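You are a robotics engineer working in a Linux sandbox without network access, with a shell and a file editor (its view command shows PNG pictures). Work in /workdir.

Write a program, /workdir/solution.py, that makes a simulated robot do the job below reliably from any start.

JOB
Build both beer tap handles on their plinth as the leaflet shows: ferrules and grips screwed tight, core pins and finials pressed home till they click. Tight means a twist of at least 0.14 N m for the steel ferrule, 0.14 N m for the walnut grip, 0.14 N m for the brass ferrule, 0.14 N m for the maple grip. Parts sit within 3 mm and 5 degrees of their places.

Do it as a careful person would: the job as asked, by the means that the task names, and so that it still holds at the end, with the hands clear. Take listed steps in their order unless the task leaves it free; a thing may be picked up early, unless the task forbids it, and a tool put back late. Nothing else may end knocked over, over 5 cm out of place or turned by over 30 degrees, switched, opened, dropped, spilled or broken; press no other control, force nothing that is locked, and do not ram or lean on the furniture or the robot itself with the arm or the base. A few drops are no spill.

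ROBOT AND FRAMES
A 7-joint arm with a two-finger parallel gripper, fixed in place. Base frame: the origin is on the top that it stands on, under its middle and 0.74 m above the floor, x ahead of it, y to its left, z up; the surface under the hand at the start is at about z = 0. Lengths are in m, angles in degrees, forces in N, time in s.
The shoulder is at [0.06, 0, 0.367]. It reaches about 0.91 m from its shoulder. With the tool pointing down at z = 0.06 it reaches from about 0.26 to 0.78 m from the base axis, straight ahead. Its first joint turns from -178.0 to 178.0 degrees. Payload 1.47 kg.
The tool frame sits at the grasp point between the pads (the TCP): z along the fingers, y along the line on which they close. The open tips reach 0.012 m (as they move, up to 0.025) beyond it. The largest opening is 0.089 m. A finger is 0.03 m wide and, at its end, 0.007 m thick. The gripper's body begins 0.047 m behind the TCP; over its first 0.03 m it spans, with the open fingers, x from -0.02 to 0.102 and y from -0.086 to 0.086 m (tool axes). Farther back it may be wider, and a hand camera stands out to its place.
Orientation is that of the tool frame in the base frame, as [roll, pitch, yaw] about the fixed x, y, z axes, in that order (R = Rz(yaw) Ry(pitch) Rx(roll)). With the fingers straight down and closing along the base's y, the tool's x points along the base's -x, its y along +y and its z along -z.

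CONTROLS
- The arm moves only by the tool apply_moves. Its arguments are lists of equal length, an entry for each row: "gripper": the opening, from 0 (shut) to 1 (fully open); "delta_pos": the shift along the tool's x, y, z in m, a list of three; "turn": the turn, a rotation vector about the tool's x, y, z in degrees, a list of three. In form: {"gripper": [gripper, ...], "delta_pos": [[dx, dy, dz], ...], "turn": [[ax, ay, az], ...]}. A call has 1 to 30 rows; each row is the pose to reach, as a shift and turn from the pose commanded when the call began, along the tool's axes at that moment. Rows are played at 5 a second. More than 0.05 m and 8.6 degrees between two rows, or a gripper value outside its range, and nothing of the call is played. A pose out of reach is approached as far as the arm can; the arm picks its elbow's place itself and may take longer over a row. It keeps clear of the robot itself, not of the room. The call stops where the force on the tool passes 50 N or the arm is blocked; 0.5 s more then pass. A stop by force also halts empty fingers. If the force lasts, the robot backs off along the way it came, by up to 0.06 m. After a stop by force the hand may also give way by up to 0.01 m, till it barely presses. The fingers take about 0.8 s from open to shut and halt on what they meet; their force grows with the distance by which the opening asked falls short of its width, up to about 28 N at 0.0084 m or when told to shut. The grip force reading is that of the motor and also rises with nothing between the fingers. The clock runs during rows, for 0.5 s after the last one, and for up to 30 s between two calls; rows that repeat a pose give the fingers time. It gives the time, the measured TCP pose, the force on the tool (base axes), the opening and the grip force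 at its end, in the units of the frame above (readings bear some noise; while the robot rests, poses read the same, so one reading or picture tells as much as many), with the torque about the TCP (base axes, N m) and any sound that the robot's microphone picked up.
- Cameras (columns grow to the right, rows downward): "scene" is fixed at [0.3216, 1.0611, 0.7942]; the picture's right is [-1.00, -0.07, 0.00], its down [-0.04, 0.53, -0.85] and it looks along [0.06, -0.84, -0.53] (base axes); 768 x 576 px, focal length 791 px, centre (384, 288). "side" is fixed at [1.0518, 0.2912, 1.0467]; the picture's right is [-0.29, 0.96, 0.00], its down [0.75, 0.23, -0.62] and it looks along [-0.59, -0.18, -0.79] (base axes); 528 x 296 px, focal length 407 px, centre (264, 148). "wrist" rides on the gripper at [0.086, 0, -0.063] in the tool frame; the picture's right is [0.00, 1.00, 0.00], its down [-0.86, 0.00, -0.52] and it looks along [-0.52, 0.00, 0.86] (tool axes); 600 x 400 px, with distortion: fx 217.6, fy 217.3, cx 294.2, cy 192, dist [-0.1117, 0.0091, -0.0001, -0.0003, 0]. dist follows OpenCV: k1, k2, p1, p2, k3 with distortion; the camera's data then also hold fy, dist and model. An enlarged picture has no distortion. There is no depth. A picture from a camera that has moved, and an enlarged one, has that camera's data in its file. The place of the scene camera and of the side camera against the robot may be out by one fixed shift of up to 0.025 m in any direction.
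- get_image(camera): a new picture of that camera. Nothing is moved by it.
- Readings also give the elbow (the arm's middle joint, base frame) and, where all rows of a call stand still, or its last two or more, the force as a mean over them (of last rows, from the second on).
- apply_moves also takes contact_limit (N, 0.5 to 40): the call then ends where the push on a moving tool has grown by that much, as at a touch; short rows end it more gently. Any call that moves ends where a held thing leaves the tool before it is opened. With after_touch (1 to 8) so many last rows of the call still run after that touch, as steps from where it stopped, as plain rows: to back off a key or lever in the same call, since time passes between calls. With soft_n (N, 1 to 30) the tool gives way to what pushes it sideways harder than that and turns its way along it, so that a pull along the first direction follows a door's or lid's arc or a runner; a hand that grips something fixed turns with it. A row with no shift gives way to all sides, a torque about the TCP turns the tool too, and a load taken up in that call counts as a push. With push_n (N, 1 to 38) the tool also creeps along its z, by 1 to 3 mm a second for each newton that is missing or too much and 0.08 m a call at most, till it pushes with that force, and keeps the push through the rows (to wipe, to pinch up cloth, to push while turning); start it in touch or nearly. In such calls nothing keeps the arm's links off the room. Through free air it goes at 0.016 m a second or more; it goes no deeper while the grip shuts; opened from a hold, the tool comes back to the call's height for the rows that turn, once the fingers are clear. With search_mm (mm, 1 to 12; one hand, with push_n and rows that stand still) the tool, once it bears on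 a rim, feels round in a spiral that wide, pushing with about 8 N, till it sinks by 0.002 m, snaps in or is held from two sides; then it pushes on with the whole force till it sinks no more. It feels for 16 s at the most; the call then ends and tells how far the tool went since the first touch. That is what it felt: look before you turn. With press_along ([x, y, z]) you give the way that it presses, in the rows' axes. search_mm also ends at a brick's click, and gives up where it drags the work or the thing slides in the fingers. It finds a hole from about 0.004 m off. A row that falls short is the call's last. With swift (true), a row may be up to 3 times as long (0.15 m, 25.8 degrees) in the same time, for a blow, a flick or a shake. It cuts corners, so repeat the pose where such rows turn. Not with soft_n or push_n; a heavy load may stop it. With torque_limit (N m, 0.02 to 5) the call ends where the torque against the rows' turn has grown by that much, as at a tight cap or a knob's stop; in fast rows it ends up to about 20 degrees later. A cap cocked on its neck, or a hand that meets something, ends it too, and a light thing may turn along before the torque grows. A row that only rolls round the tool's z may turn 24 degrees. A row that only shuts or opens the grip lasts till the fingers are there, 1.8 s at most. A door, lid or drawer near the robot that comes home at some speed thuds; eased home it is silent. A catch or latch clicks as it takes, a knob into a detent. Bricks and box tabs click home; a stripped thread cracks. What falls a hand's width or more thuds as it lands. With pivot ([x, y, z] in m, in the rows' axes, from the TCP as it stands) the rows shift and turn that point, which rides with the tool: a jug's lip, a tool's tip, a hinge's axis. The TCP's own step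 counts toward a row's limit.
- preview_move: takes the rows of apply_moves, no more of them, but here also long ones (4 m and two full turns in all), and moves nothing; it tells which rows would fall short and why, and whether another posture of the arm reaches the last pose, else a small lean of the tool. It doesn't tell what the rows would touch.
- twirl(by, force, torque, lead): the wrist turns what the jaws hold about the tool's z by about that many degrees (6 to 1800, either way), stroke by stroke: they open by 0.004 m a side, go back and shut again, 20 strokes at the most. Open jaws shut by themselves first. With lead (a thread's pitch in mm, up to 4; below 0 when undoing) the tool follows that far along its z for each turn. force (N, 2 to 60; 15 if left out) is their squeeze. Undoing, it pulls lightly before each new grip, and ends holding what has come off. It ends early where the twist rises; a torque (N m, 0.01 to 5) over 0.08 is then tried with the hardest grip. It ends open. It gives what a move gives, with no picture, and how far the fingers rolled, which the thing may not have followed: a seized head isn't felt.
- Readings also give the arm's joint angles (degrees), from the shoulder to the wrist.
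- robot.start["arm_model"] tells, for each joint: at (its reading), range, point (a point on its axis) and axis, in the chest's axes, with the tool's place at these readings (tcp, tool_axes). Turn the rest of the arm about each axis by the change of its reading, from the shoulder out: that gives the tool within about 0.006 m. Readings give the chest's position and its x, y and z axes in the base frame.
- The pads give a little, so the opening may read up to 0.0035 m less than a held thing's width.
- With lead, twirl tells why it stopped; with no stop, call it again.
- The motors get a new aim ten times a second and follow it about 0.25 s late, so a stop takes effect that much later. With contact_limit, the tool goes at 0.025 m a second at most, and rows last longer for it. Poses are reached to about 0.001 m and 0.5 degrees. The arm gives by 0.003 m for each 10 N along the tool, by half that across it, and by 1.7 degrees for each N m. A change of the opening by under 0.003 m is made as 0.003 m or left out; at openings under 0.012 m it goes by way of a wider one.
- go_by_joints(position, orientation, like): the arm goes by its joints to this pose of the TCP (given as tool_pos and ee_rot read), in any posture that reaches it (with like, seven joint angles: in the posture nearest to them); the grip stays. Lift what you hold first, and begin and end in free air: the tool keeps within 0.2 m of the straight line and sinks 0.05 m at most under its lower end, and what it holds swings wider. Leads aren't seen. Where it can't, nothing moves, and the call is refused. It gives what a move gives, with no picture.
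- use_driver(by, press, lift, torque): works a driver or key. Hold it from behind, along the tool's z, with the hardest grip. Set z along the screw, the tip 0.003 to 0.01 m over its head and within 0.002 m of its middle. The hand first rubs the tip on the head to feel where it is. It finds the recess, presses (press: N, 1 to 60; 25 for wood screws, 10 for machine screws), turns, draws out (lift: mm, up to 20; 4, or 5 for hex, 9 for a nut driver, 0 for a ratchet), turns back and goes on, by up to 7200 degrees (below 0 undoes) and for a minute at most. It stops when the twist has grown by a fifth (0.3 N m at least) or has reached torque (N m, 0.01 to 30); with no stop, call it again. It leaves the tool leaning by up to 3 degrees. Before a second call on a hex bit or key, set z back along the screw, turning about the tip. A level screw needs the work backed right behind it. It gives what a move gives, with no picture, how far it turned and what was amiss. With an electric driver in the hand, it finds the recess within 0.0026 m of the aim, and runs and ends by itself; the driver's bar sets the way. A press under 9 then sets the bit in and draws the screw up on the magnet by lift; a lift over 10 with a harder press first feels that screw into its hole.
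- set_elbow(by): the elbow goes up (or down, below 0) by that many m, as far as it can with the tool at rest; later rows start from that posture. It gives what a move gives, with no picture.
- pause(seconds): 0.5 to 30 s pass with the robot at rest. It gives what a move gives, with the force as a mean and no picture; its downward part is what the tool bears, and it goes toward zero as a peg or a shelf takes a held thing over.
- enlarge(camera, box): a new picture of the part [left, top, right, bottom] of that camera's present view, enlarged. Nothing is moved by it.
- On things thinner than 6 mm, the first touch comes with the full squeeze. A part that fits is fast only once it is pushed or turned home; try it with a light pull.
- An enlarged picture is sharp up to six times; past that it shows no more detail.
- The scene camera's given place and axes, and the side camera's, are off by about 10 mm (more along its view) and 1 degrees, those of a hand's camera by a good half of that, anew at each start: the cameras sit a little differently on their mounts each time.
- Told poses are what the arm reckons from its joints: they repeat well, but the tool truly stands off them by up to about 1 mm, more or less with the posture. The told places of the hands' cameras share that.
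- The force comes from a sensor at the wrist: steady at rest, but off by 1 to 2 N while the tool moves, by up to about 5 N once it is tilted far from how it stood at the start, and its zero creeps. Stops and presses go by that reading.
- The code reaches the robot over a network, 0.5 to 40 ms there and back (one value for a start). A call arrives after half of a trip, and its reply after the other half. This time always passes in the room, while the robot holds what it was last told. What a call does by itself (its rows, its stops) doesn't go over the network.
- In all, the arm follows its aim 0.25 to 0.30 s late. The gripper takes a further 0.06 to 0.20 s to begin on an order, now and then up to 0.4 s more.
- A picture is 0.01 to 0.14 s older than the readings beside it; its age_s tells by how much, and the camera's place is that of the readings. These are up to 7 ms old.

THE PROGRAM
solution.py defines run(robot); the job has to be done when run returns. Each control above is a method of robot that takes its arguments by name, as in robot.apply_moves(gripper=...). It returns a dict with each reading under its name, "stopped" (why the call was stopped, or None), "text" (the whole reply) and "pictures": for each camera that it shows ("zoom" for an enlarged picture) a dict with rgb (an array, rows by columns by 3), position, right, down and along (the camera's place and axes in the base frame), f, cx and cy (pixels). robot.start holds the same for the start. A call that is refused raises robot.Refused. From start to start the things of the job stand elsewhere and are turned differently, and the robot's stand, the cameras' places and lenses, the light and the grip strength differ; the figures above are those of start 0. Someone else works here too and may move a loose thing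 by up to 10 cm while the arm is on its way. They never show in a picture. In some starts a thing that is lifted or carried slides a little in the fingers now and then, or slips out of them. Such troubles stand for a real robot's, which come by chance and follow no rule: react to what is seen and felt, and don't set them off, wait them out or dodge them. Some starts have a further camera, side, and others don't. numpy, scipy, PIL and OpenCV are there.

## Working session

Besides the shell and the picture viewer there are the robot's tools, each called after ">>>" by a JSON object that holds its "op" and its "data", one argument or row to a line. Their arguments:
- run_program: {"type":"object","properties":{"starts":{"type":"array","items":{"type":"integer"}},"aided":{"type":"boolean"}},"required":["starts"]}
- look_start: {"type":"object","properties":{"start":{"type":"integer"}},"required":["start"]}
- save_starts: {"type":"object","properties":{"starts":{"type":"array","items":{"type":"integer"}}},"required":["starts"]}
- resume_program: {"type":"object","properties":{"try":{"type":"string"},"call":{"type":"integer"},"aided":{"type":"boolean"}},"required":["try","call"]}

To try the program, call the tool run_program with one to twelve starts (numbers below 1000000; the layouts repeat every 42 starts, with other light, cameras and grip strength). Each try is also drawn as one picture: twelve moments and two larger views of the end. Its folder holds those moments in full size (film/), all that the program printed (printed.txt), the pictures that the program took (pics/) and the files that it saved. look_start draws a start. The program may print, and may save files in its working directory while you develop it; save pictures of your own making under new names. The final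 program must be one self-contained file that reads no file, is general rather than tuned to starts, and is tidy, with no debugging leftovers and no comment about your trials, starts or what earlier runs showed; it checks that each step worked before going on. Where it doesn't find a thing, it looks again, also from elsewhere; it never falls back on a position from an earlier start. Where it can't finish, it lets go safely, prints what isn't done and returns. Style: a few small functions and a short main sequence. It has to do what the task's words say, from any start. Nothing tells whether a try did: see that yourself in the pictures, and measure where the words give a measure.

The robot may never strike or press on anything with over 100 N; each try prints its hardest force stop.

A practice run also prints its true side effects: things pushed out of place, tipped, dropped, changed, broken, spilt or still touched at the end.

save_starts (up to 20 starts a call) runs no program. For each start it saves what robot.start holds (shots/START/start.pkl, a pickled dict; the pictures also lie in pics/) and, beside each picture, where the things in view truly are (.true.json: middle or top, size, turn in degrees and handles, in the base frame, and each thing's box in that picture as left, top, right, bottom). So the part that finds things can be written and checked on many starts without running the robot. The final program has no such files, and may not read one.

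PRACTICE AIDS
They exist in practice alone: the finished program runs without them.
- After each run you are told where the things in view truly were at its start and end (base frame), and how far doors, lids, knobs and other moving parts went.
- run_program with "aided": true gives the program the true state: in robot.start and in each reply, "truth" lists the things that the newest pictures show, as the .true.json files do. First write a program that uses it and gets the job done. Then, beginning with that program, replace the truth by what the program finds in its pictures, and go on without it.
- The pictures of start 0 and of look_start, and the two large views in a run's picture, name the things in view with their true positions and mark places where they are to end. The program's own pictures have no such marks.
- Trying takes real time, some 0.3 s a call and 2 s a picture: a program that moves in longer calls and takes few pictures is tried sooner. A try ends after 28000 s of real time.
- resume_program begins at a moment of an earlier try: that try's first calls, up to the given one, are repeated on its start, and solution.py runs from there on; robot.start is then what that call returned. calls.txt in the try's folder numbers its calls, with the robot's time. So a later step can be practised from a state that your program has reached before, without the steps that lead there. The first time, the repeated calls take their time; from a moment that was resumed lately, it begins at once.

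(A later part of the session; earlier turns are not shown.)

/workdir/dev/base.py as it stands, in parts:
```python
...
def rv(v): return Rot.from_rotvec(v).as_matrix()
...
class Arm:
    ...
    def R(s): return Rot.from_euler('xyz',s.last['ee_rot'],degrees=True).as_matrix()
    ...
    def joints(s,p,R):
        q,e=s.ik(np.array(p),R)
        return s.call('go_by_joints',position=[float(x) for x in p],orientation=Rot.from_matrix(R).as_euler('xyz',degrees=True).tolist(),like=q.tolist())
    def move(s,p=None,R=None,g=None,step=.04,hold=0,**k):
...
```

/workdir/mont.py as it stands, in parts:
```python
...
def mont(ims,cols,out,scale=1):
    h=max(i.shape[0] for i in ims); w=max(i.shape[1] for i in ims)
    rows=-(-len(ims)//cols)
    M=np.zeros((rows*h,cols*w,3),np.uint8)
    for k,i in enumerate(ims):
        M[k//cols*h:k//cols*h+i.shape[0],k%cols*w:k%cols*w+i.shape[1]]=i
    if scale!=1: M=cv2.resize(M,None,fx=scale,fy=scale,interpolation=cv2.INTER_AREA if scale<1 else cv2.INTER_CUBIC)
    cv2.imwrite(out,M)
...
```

>>> {"op": "run_program", "data": {
  "starts": [0,5,17],
  "aided": true
}}

```text
start 0: the program ran to its end; ended at 88 s after 104 calls; force stops 0; side effects: none; picture: runs/006_start0/film.png
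truly, at the start (base frame, m): red collar middle [0.396, 0.242, 0.006], turned 134.0 degrees; white collar middle [0.504, 0.098, 0.019], turned -33.0 degrees; wooden barrel middle [0.348, -0.181, 0.021], turned -93.0 degrees; black collar middle [0.205, -0.311, 0.02], turned -133.0 degrees; blue collar middle [0.252, -0.19, 0.02], turned -158.0 degrees; wooden hop cone middle [0.279, -0.059, 0.021], turned -153.0 degrees; steel ferrule middle [0.392, 0.052, 0.013], turned -90.0 degrees; walnut grip middle [0.257, 0.018, 0.016], turned 155.0 degrees; steel core pin middle [0.568, -0.017, 0.063], turned 40.0 degrees; steel finial middle [0.659, 0.071, 0.015], turned 7.0 degrees; brass ferrule middle [0.293, -0.244, 0.027], turned -12.0 degrees; maple grip middle [0.175, -0.243, 0.029], turned -133.0 degrees; brass core pin middle [0.245, -0.273, 0.063], turned 43.0 degrees; brass finial middle [0.098, -0.298, 0.016], turned -176.0 degrees; barrel handle rack middle [0.504, 0.057, 0.02], turned -140.0 degrees
truly, at the end (base frame, m): red collar middle [0.396, 0.242, 0.006], turned 134.0 degrees; white collar middle [0.504, 0.098, 0.019], turned -33.0 degrees; wooden barrel middle [0.348, -0.181, 0.021], turned -93.0 degrees; black collar middle [0.205, -0.311, 0.02], turned -133.0 degrees; blue collar middle [0.252, -0.19, 0.02], turned -158.0 degrees; wooden hop cone middle [0.279, -0.059, 0.021], turned -153.0 degrees; steel ferrule middle [0.392, 0.052, 0.013], turned -90.0 degrees; walnut grip middle [0.257, 0.018, 0.016], turned 155.0 degrees; steel core pin middle [0.568, -0.017, 0.063], turned 40.0 degrees; steel finial middle [0.659, 0.071, 0.015], turned 7.0 degrees; brass ferrule middle [0.293, -0.244, 0.027], turned -12.0 degrees; maple grip middle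 [0.175, -0.243, 0.029], turned -133.0 degrees; brass core pin middle [0.245, -0.273, 0.063], turned 43.0 degrees; brass finial middle [0.098, -0.298, 0.016], turned -176.0 degrees; hop handle rack middle [0.179, -0.201, 0.02], turned -137.0 degrees
survey refused [ 0.24943975 -0.18890839  0.3744255 ] it found no way there; nothing moved
survey refused [ 0.26787471 -0.16270327  0.38355018] it found no way there; nothing moved
survey refused [ 0.12128822 -0.2578929   0.37544349] it found no way there; nothing moved
survey refused [ 0.11241521 -0.22843028  0.41289085] it found no way there; nothing moved
wooden barrel refused [ 0.22837551 -0.19866193  0.31923387] it found no way there; nothing moved
black collar refused [ 0.086412   -0.26238246  0.31651089] it found no way there; nothing moved
blue collar refused [ 0.26243372 -0.15001129  0.32737469] it found no way there; nothing moved
brass ferrule refused [ 0.18796406 -0.22820111  0.3182038 ] it found no way there; nothing moved
maple grip refused [ 0.13146126 -0.2399162   0.32916122] it found no way there; nothing moved
brass core pin refused [ 0.15727795 -0.24267152  0.31836089] it found no way there; nothing moved
time 77.89730286598206

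start 5: the program crashed; ended at 0 s after 1 calls; force stops 0; side effects: none; picture: runs/006_start5/film.png
truly, at the start (base frame, m): red collar middle [0.605, -0.119, 0.006], turned 151.0 degrees; white collar middle [0.26, 0.012, 0.006], turned 45.0 degrees; wooden barrel middle [0.289, 0.197, 0.021], turned 112.0 degrees; black collar middle [0.332, -0.165, 0.006], turned -43.0 degrees; blue collar middle [0.231, -0.26, 0.02], turned 155.0 degrees; wooden hop cone middle [0.169, -0.178, 0.022], turned 1.0 degrees; steel ferrule middle [0.407, -0.115, 0.013], turned 63.0 degrees; walnut grip middle [0.641, 0.14, 0.016], turned 31.0 degrees; steel core pin middle [0.499, 0.003, 0.063], turned 45.0 degrees; steel finial middle [0.305, 0.072, 0.015], turned -110.0 degrees; brass ferrule middle [0.16, -0.043, 0.013], turned -134.0 degrees; maple grip middle [0.02, -0.326, 0.016], turned -87.0 degrees; brass core pin middle [0.199, -0.324, 0.063], turned 49.0 degrees; brass finial middle [0.158, 0.059, 0.016], turned 152.0 degrees; tap handle leaflet middle [0.413, -0.329, 0.133], turned -136.0 degrees; hop handle rack middle [0.125, -0.26, 0.02], turned -131.0 degrees
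truly, at the end (base frame, m): red collar middle [0.605, -0.119, 0.006], turned 151.0 degrees; white collar middle [0.26, 0.012, 0.006], turned 45.0 degrees; wooden barrel middle [0.289, 0.197, 0.021], turned 112.0 degrees; black collar middle [0.332, -0.165, 0.006], turned -43.0 degrees; blue collar middle [0.231, -0.26, 0.02], turned 155.0 degrees; wooden hop cone middle [0.169, -0.178, 0.022], turned 1.0 degrees; steel ferrule middle [0.407, -0.115, 0.013], turned 63.0 degrees; walnut grip middle [0.641, 0.14, 0.016], turned 31.0 degrees; steel core pin middle [0.499, 0.003, 0.063], turned 45.0 degrees; steel finial middle [0.305, 0.072, 0.015], turned -110.0 degrees; brass ferrule middle [0.16, -0.043, 0.013], turned -134.0 degrees; maple grip middle [0.02, -0.326, 0.016], turned -87.0 degrees; brass core pin middle [0.199, -0.324, 0.063], turned 49.0 degrees; brass finial middle [0.158, 0.059, 0.016], turned 152.0 degrees; tap handle leaflet middle [0.413, -0.329, 0.133], turned -136.0 degrees; hop handle rack middle [0.125, -0.26, 0.02], turned -131.0 degrees
Traceback (most recent call last):
  File "solution.py", line 87, in run
    a.move([*a.p[:2],.4])
    ~~~~~~^^^^^^^^^^^^^^^
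  File "solution.py", line 50, in move
    r=s.call('apply_moves',gripper=[float(s.g)]*len(f),delta_pos=(f*d).tolist(),turn=(f*w).tolist(),**k)
  File "solution.py", line 13, in call
    r=getattr(s.r,name)(**k)
Refused: 1.0011261261261262 is not a number from 0 to 1

start 17: the program ran to its end; ended at 92 s after 104 calls; force stops 0; side effects: none; picture: runs/006_start17/film.png
truly, at the start (base frame, m): red collar middle [0.157, -0.146, 0.006], turned 132.0 degrees; white collar middle [0.085, -0.377, 0.006], turned -11.0 degrees; wooden barrel middle [0.417, -0.194, 0.035], turned 25.0 degrees; black collar middle [0.404, -0.712, 0.006], turned -177.0 degrees; blue collar middle [0.225, -0.702, 0.02], turned 131.0 degrees; wooden hop cone middle [0.187, -0.317, 0.021], turned -145.0 degrees; steel ferrule middle [0.355, -0.219, 0.027], turned 145.0 degrees; walnut grip middle [0.408, -0.429, 0.016], turned 25.0 degrees; steel core pin middle [0.4, -0.144, 0.063], turned 100.0 degrees; steel finial middle [0.229, -0.086, 0.015], turned 172.0 degrees; brass ferrule middle [0.276, -0.658, 0.027], turned -36.0 degrees; maple grip middle [0.382, -0.356, 0.015], turned -100.0 degrees; brass core pin middle [0.319, -0.665, 0.063], turned 69.0 degrees; brass finial middle [0.197, -0.436, 0.016], turned -135.0 degrees; barrel handle rack middle [0.303, -0.16, 0.02], turned -80.0 degrees; tap handle leaflet middle [0.575, -0.412, 0.133], turned -89.0 degrees
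truly, at the end (base frame, m): red collar middle [0.157, -0.146, 0.006], turned 132.0 degrees; white collar middle [0.085, -0.377, 0.006], turned -11.0 degrees; wooden barrel middle [0.417, -0.194, 0.035], turned 25.0 degrees; black collar middle [0.404, -0.712, 0.006], turned -177.0 degrees; blue collar middle [0.225, -0.702, 0.02], turned 131.0 degrees; wooden hop cone middle [0.187, -0.317, 0.021], turned -145.0 degrees; steel ferrule middle [0.355, -0.219, 0.027], turned 145.0 degrees; walnut grip middle [0.408, -0.429, 0.016], turned 25.0 degrees; steel core pin middle [0.4, -0.144, 0.063], turned 100.0 degrees; steel finial middle [0.229, -0.086, 0.015], turned 172.0 degrees; brass ferrule middle [0.276, -0.658, 0.027], turned -36.0 degrees; maple grip middle [0.382, -0.356, 0.015], turned -100.0 degrees; brass core pin middle [0.319, -0.665, 0.063], turned 69.0 degrees; brass finial middle [0.197, -0.436, 0.016], turned -135.0 degrees; tap handle leaflet middle [0.575, -0.412, 0.133], turned -89.0 degrees; barrel handle rack middle [0.303, -0.16, 0.02], turned -80.0 degrees
survey refused [ 0.3027408  -0.11782988  0.37199834] it found no way there; nothing moved
survey refused [ 0.15434171 -0.25329081  0.37168412] it found no way there; nothing moved
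survey refused [ 0.12584893 -0.22492592  0.41289085] it found no way there; nothing moved
white collar refused [ 0.19562786 -0.22514364  0.31720833] it found no way there; nothing moved
wooden barrel refused [ 0.28765655 -0.16302893  0.30584024] it found no way there; nothing moved
steel ferrule refused [ 0.2000244  -0.22491664  0.31554603] it found no way there; nothing moved
walnut grip refused [ 0.34530963 -0.21656944  0.29860113] it found no way there; nothing moved
steel core pin refused [ 0.28726672 -0.14816725  0.31100949] it found no way there; nothing moved
maple grip refused [ 0.27429592 -0.20565428  0.29862533] it found no way there; nothing moved
brass finial refused [ 0.10011041 -0.28894216  0.30050579] it found no way there; nothing moved
time 74.63843131065369
```

```bash
cd /workdir; cat > dev/data.py <<'E'
import pickle,cv2,numpy as np,glob
def load(run,name='log.pkl'):
    L=pickle.load(open(f'/workdir/runs/{run}/{name}','rb'))
    for l in L: l['pic']['rgb']=cv2.imdecode(l['pic']['rgb'],cv2.IMREAD_COLOR)
    return L
E
python3 - <<'E'
import sys; sys.path[:0]=['.','dev']
from data import *; from mont import mont
L=load('006_start17')
im=[cv2.putText(l['pic']['rgb'][...,::-1].copy(),l['tag'],(5,20),0,.7,(0,255,255),2) for l in L if l['cam']=='wrist']
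mont(im[1:13],4,'v/a.png',.9); mont(im[13:],5,'v/b.png',.7)
for l in L[3:]:
    w=l['pic'];R=l['R'];print(l['tag'],l['q'],np.round(R.T@(w['position']-l['p']),4),w['f'],w['rgb'].shape)
E
```

```text
over [-6.33e+01 -3.75e+01  2.00e-01  1.22e+02  1.00e-01  8.16e+01  0.00e+00] [ 0.0862  0.0011 -0.0629] 217.6 (400, 600, 3)
over [-6.33e+01 -3.75e+01  2.00e-01  1.22e+02  1.00e-01  8.16e+01  0.00e+00] [ 0.0862  0.0011 -0.063 ] 246.6 (396, 600, 3)
survey [-4.44e+01 -2.58e+01  6.00e-01  1.31e+02 -1.00e-01  7.31e+01  0.00e+00] [ 0.086   0.0015 -0.0636] 378.0 (396, 600, 3)
survey [-60.4   9.5  -3.   94.    0.7  76.7  -0.4] [ 0.0861  0.0002 -0.0643] 386.3 (396, 600, 3)
survey [-38.6 -41.4  -0.6 154.1  -0.8  42.8   0.7] [ 0.086   0.0009 -0.0627] 374.7 (396, 600, 3)
survey [-58.1  -6.2  -2.6 131.8  -0.5  21.9   0.3] [ 0.0857  0.0001 -0.063 ] 392.0 (396, 600, 3)
survey [-76.1  12.9  -2.3 100.4   0.6  46.3  -0.6] [ 0.0864  0.0002 -0.0631] 370.3 (396, 600, 3)
survey [-83.8 -28.1  -0.6 154.   -0.4  17.7   0.4] [ 0.0871  0.0007 -0.0625] 410.6 (396, 600, 3)
survey [-78.4  16.8   0.1  88.8  -0.1  64.6  -0.1] [ 0.0859  0.0007 -0.0627] 371.2 (396, 600, 3)
survey [-80.1  -9.3  -5.  114.3  -0.8  77.3   0.7] [ 0.0871  0.0004 -0.0626] 400.9 (396, 600, 3)
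survey [-26.5 -40.6   0.4 136.4   0.   93.   -0.2] [ 0.0861  0.0014 -0.0632] 421.2 (396, 600, 3)
red collar [-101.4  -40.1    0.9  145.3    0.5   84.8   -0.9] [ 0.0866  0.0005 -0.0634] 1185.2 (396, 600, 3)
red collar [-29.5 -36.9  -0.6 143.5  -0.3  83.3   0.5] [ 0.0856  0.0011 -0.0633] 1191.5 (396, 600, 3)
white collar [-78.9   7.3  -2.6 102.4   0.6  80.4  -0.6] [ 0.0861 -0.     -0.0642] 1210.9 (396, 600, 3)
wooden barrel [-43.8   5.3   3.5 105.1  -0.3  78.6   0.3] [ 0.086   0.0007 -0.0628] 1183.0 (396, 600, 3)
black collar [-50.5  23.8   0.7  96.   -0.7  38.4   0.4] [ 0.0857  0.0016 -0.0626] 1114.0 (396, 600, 3)
black collar [-77.9  23.7  -0.9  96.3   0.6  38.   -0.2] [ 0.0861  0.0005 -0.0631] 1113.6 (396, 600, 3)
blue collar [-59.9  24.5  -1.4  89.5   0.8  53.2  -0.4] [ 0.0865  0.0008 -0.0631] 1105.1 (396, 600, 3)
blue collar [-87.9   6.2  -2.4 124.3   0.5  22.3  -0.3] [ 0.0865  0.0011 -0.0629] 1129.1 (396, 600, 3)
wooden hop cone [-83.7 -10.5  -3.  123.2  -0.5  74.7   0.7] [ 0.087   0.0008 -0.0632] 1172.6 (396, 600, 3)
wooden hop cone [-41.5 -22.6  -1.  136.   -0.3  69.8   0.3] [ 0.0856  0.0006 -0.0629] 1146.5 (396, 600, 3)
steel ferrule [-4.180e+01  2.600e+00 -2.600e+00  1.082e+02  1.000e-01  7.910e+01
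 -3.000e-01] [ 0.0859  0.0013 -0.0628] 1204.3 (396, 600, 3)
walnut grip [-66.7  12.2  -2.2 100.5   0.5  66.7  -0.4] [ 0.0856  0.0017 -0.0629] 1132.9 (396, 600, 3)
steel core pin [-46.2  -3.3  12.3 114.9   0.3  78.    0. ] [ 0.0866  0.0024 -0.0641] 851.5 (396, 600, 3)
steel finial [-90.8 -39.9  -2.1 145.4  -1.1  84.5   1.5] [ 0.0865  0.0008 -0.0632] 1199.3 (396, 600, 3)
steel finial [-24.  -28.3  -0.7 137.7  -0.3  80.6   0.3] [ 0.0857  0.0006 -0.063 ] 1224.2 (396, 600, 3)
brass ferrule [-53.5  14.3  -2.  105.5   0.5  44.8  -0.5] [ 0.0861  0.0006 -0.0629] 1107.5 (396, 600, 3)
brass ferrule [-88.    3.7   1.2 125.    0.6  27.4  -0.7] [ 0.0864 -0.0002 -0.0642] 1121.5 (396, 600, 3)
maple grip [-61.4  13.6  -1.   95.5  -0.1  77.1   0.1] [ 0.0861  0.0022 -0.0634] 1164.5 (396, 600, 3)
brass core pin [-56.4  15.4   1.4 106.2  -0.3  39.4   0.2] [ 0.086   0.0007 -0.0633] 799.2 (396, 600, 3)
brass core pin [-81.6  11.4  -0.2 114.4   0.4  31.6  -0.2] [ 0.0865  0.0008 -0.0632] 807.3 (396, 600, 3)
brass finial [-56.    5.4   0.3 106.7   0.2  72.5   0. ] [ 0.086   0.0007 -0.0631] 1154.4 (396, 600, 3)
```

View /workdir/v/a.png

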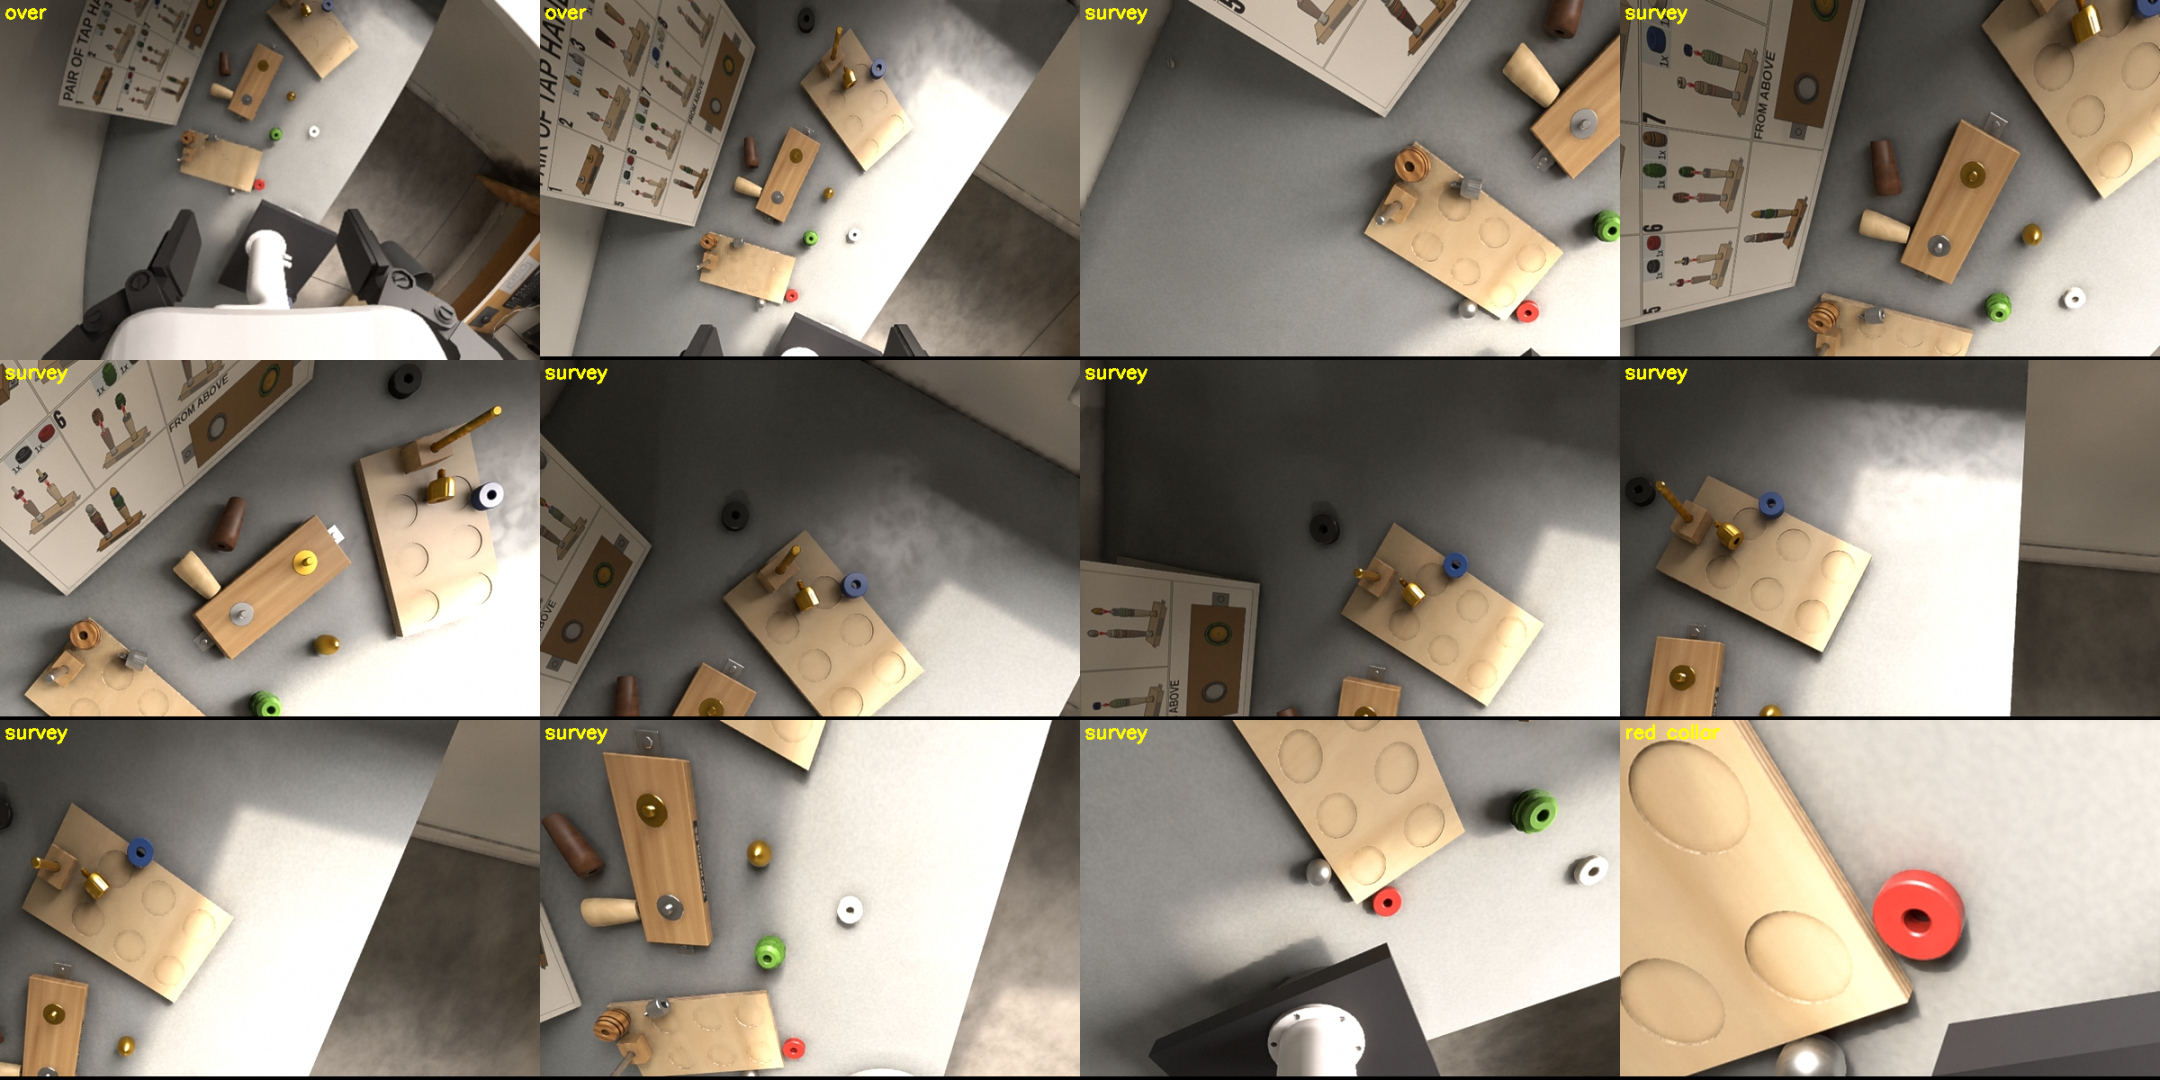

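View /workdir/v/b.png

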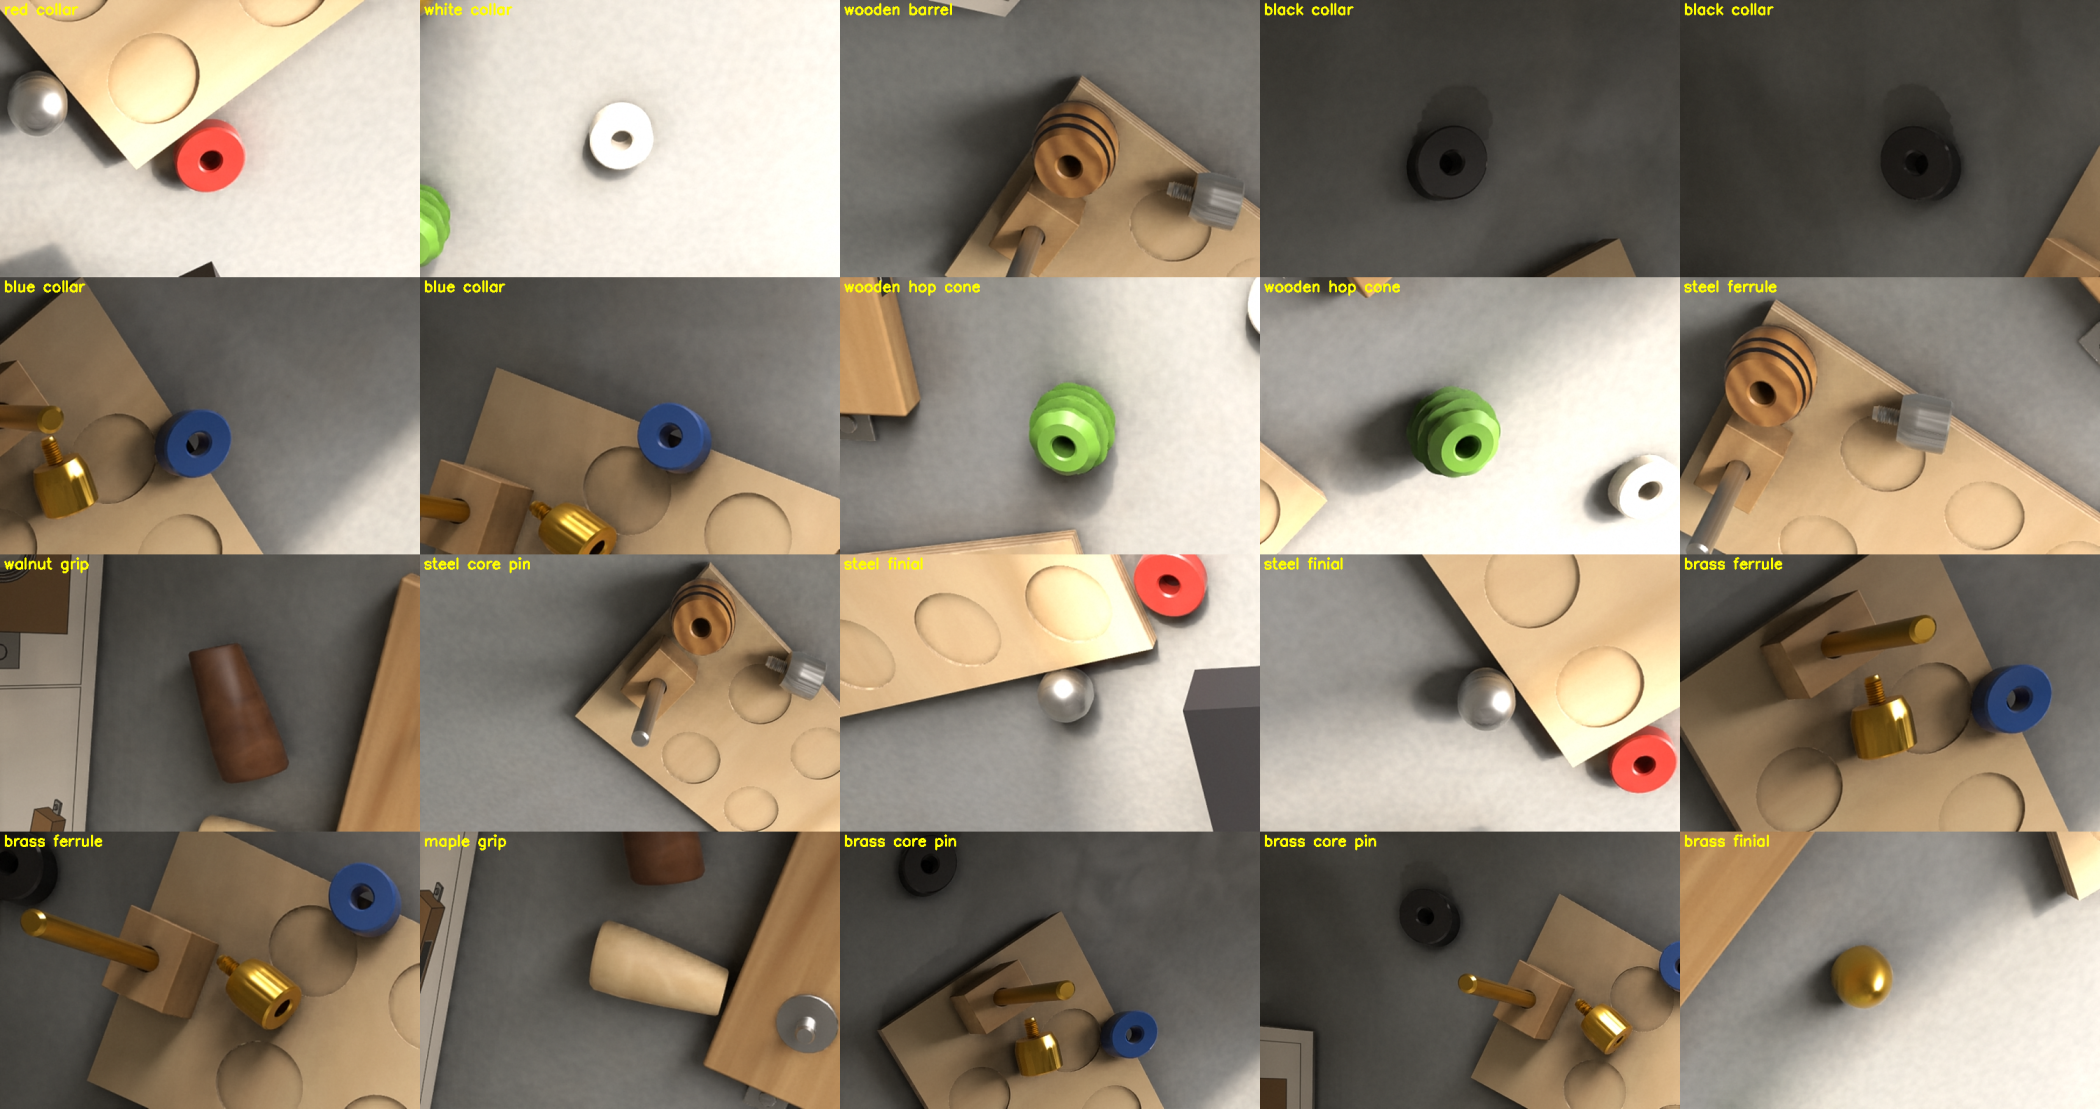

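```bash
cd /workdir; cat > dev/ba.py <<'E'
import sys; sys.path[:0]=['/workdir','/workdir/dev']
from data import *; from base import *
from scipy.optimize import least_squares
def cam(pic,k):
    R=np.array([pic['right'],pic['down'],pic['along']]).T; U,_,V=np.linalg.svd(R); R=U@V
    return R@rv(k[:3]),pic['position']+R@k[3:6]
def rays(pic,k,uv):
    R,C=cam(pic,k); f=pic['f']*(1+(k[6] if len(k)>6 else 0)); d=np.c_[(uv[:,0]-pic['cx']+.5)/f,(uv[:,1]-pic['cy']+.5)/f,np.ones(len(uv))]@R.T
    return C,d/np.linalg.norm(d,axis=1)[:,None]
def calib(L,verbose=True):
    V=[l['pic'] for l in L if l['cam']=='wrist' and 'dist' not in l['pic']]
    s=cv2.SIFT_create(contrastThreshold=.02); F=[s.detectAndCompute(cv2.cvtColor(v['rgb'],cv2.COLOR_RGB2GRAY),None) for v in V]
    M=[]
    def res(k,m):
        C1,d1=rays(V[m[0]],k,m[2]);C2,d2=rays(V[m[1]],k,m[3]); n=np.cross(d1,d2); return (n@(C2-C1))/np.linalg.norm(n,axis=1)
    for i in range(len(V)):
        for j in range(i):
            if F[i][1] is None or F[j][1] is None or len(F[j][1])<2 or np.linalg.norm(V[i]['position']-V[j]['position'])<.08: continue
            g=[a for a,b in cv2.BFMatcher().knnMatch(F[i][1],F[j][1],k=2) if a.distance<.7*b.distance]
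            if len(g)<8: continue
            m=(i,j,np.array([F[i][0][a.queryIdx].pt for a in g]),np.array([F[j][0][a.trainIdx].pt for a in g]))
            ok=abs(res(np.zeros(6),m))<.015
            if ok.sum()>=8: M.append((i,j,m[2][ok][:40],m[3][ok][:40]))
    f=lambda k:np.concatenate([res(k,m) for m in M]+[k[:3]*.02,k[3:6]*.04])
    r=least_squares(f,np.zeros(6),loss='cauchy',f_scale=.0005)
    if verbose: print(len(M),'pairs',np.degrees(r.x[:3]).round(2),(r.x[3:]*1e3).round(1),'med',np.median(abs(r.fun))*1e3,[round(np.median(res(r.x,m))*1e3,1) for m in M][:30])
    return r.x
def tri(obs,k):
    A=np.zeros((3,3));b=np.zeros(3)
    for pic,uv in obs:
        C,d=rays(pic,k,np.array([uv],float)); P=np.eye(3)-np.outer(d[0],d[0]); A+=P;b+=P@C
    return np.linalg.solve(A,b)
def onplane(pic,k,uv,z):
    C,d=rays(pic,k,np.array(uv,float).reshape(-1,2)); return C+d*((z-C[2])/d[:,2])[:,None]
if __name__=='__main__':
    for r in sys.argv[1:]: calib(load(r))
E
python3 dev/ba.py 006_start17 006_start0; python3 - <<'E'
import sys; sys.path[:0]=['.','dev']
from data import *; from mont import mont
L=load('006_start0')
im=[cv2.putText(l['pic']['rgb'][...,::-1].copy(),str(i)+l['tag'],(5,20),0,.7,(0,255,255),2) for i,l in enumerate(L) if l['cam']=='wrist']
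mont(im[1:13],4,'v/a.png',.9); mont(im[13:],5,'v/b.png',.7)
E
```

```text
41 pairs [ 0.48 -0.14  0.05] [ -3.    1.6 -11. ] med 0.9229788836371224 [np.float64(-0.5), np.float64(0.0), np.float64(-0.3), np.float64(0.1), np.float64(0.2), np.float64(-0.2), np.float64(0.1), np.float64(-0.2), np.float64(-0.3), np.float64(0.4), np.float64(0.1), np.float64(0.0), np.float64(-1.0), np.float64(0.8), np.float64(0.8), np.float64(0.2), np.float64(-0.1), np.float64(0.3), np.float64(0.5), np.float64(-0.1), np.float64(0.2), np.float64(0.8), np.float64(0.7), np.float64(5.0), np.float64(-1.6), np.float64(-0.1), np.float64(0.2), np.float64(0.9), np.float64(0.7), np.float64(0.2)]
37 pairs [ 0.28  0.03 -0.23] [-2.8  2.1 -7.2] med 1.0062448759130787 [np.float64(0.1), np.float64(-0.2), np.float64(0.7), np.float64(0.2), np.float64(0.5), np.float64(0.4), np.float64(-1.0), np.float64(0.3), np.float64(-0.1), np.float64(0.1), np.float64(-0.5), np.float64(0.3), np.float64(0.2), np.float64(-1.3), np.float64(-0.5), np.float64(-0.5), np.float64(-0.4), np.float64(0.0), np.float64(-0.8), np.float64(2.5), np.float64(2.8), np.float64(0.8), np.float64(-1.0), np.float64(-0.6), np.float64(0.6), np.float64(0.1), np.float64(1.7), np.float64(0.2), np.float64(0.0), np.float64(-1.3)]
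```

View /workdir/v/b.png

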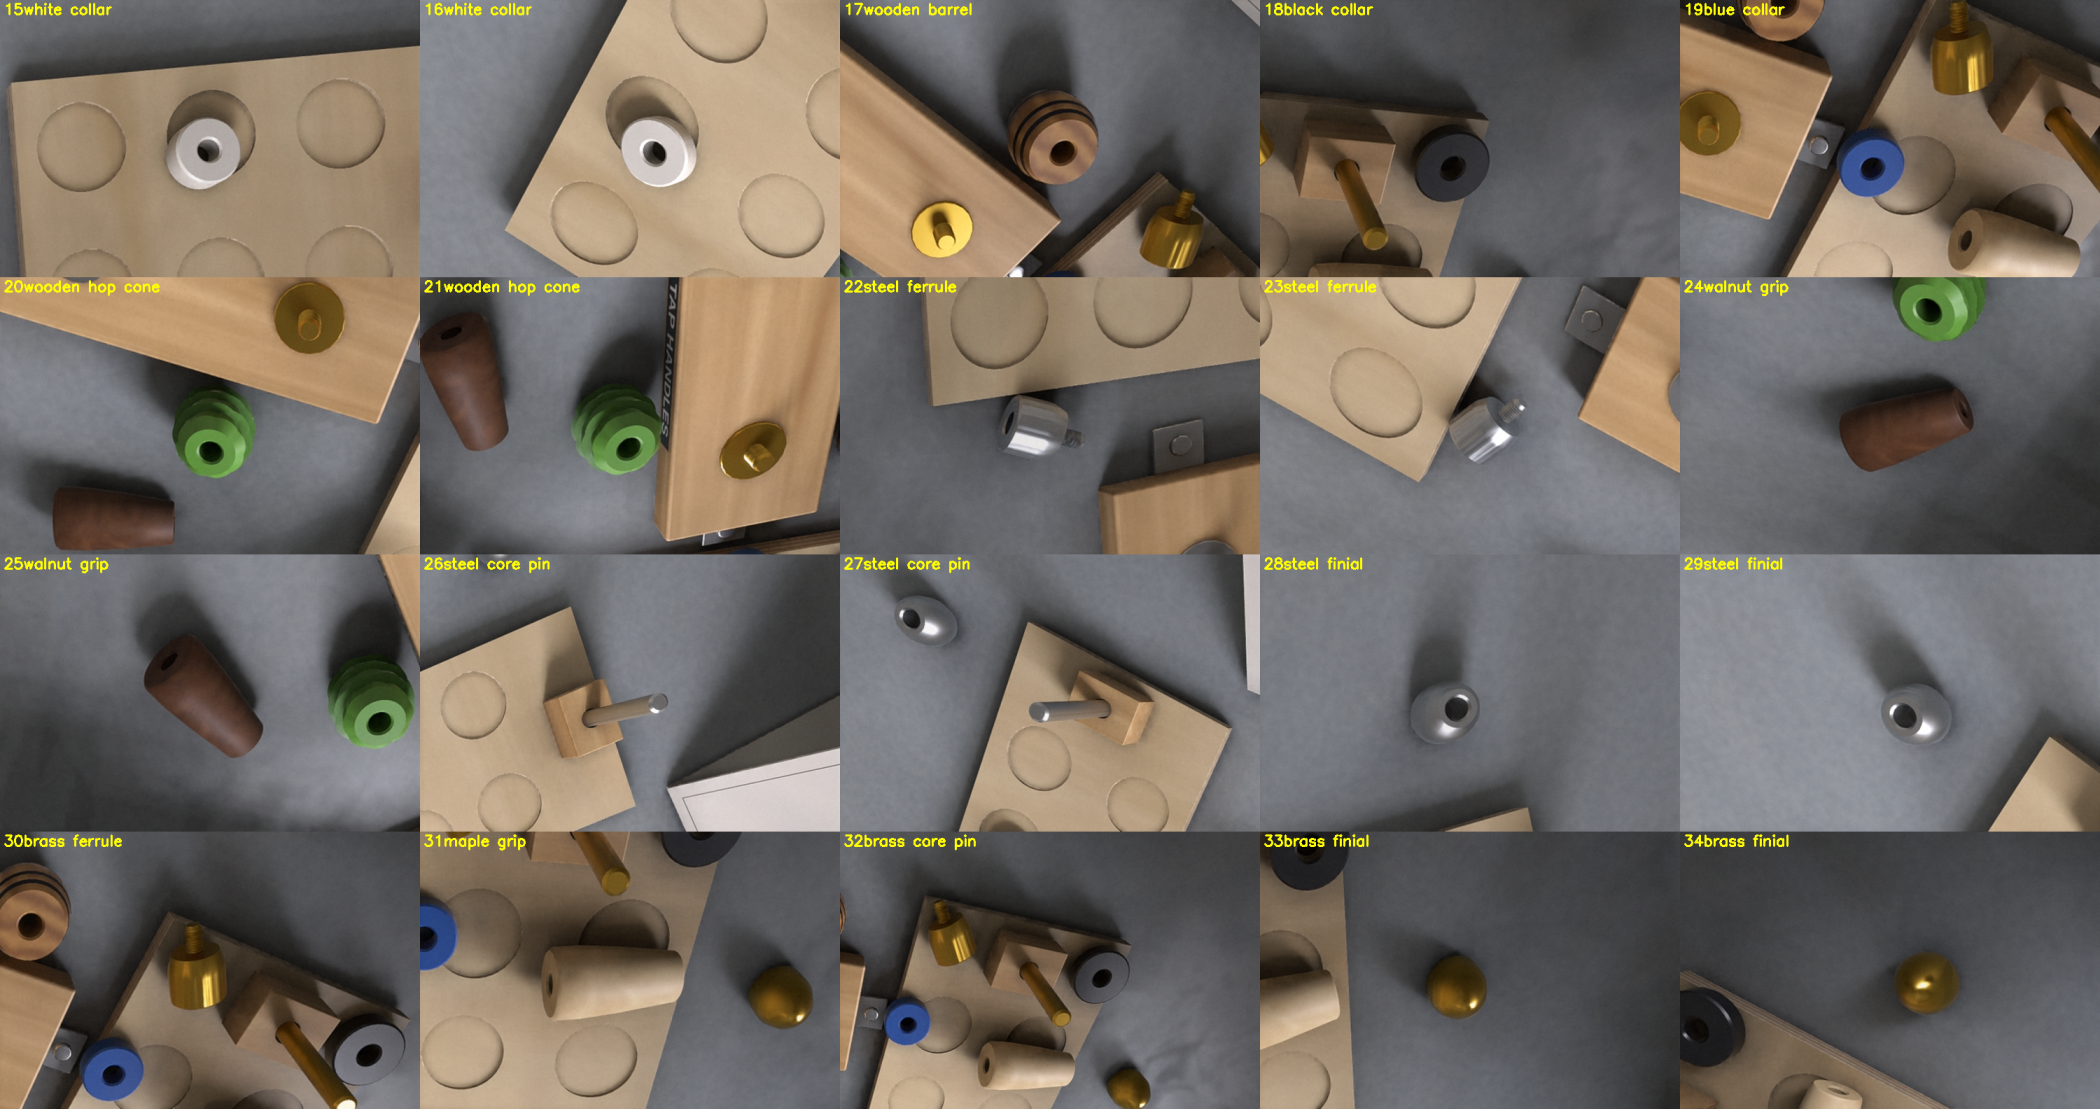

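```bash
cd /workdir; python3 - <<'E'
import sys; sys.path[:0]=['.','dev']
from ba import *; from mont import mont
L=load('005_start2')
for i,l in enumerate(L): print(i,l['tag'],l['pic']['f'])
def grid(im,s=2):
    im=cv2.resize(im[...,::-1],None,fx=s,fy=s,interpolation=cv2.INTER_CUBIC)
    for x in range(0,im.shape[1]//s,50):
        for y in range(0,im.shape[0]//s,50): cv2.drawMarker(im,(x*s,y*s),(255,0,255),cv2.MARKER_CROSS,6)
    return im
mont([grid(l['pic']['rgb']) for l in L if l['tag']=='plinth'][:2]+[grid(load('006_start17')[i]['pic']['rgb']) for i in (4,13)],2,'v/a.png',.9)
E
```

```text
0 xz 1347.1
1 xz 2886.5
2 yz 1347.1
3 yz 2886.5
4 open 217.6
5 yz 2886.0
6 g4 217.6
7 yz 2886.0
8 g0 217.6
9 survey 217.6
10 survey 217.6
11 survey 217.6
12 plinth 264.0
13 plinth 260.3
14 plinth 259.8
```

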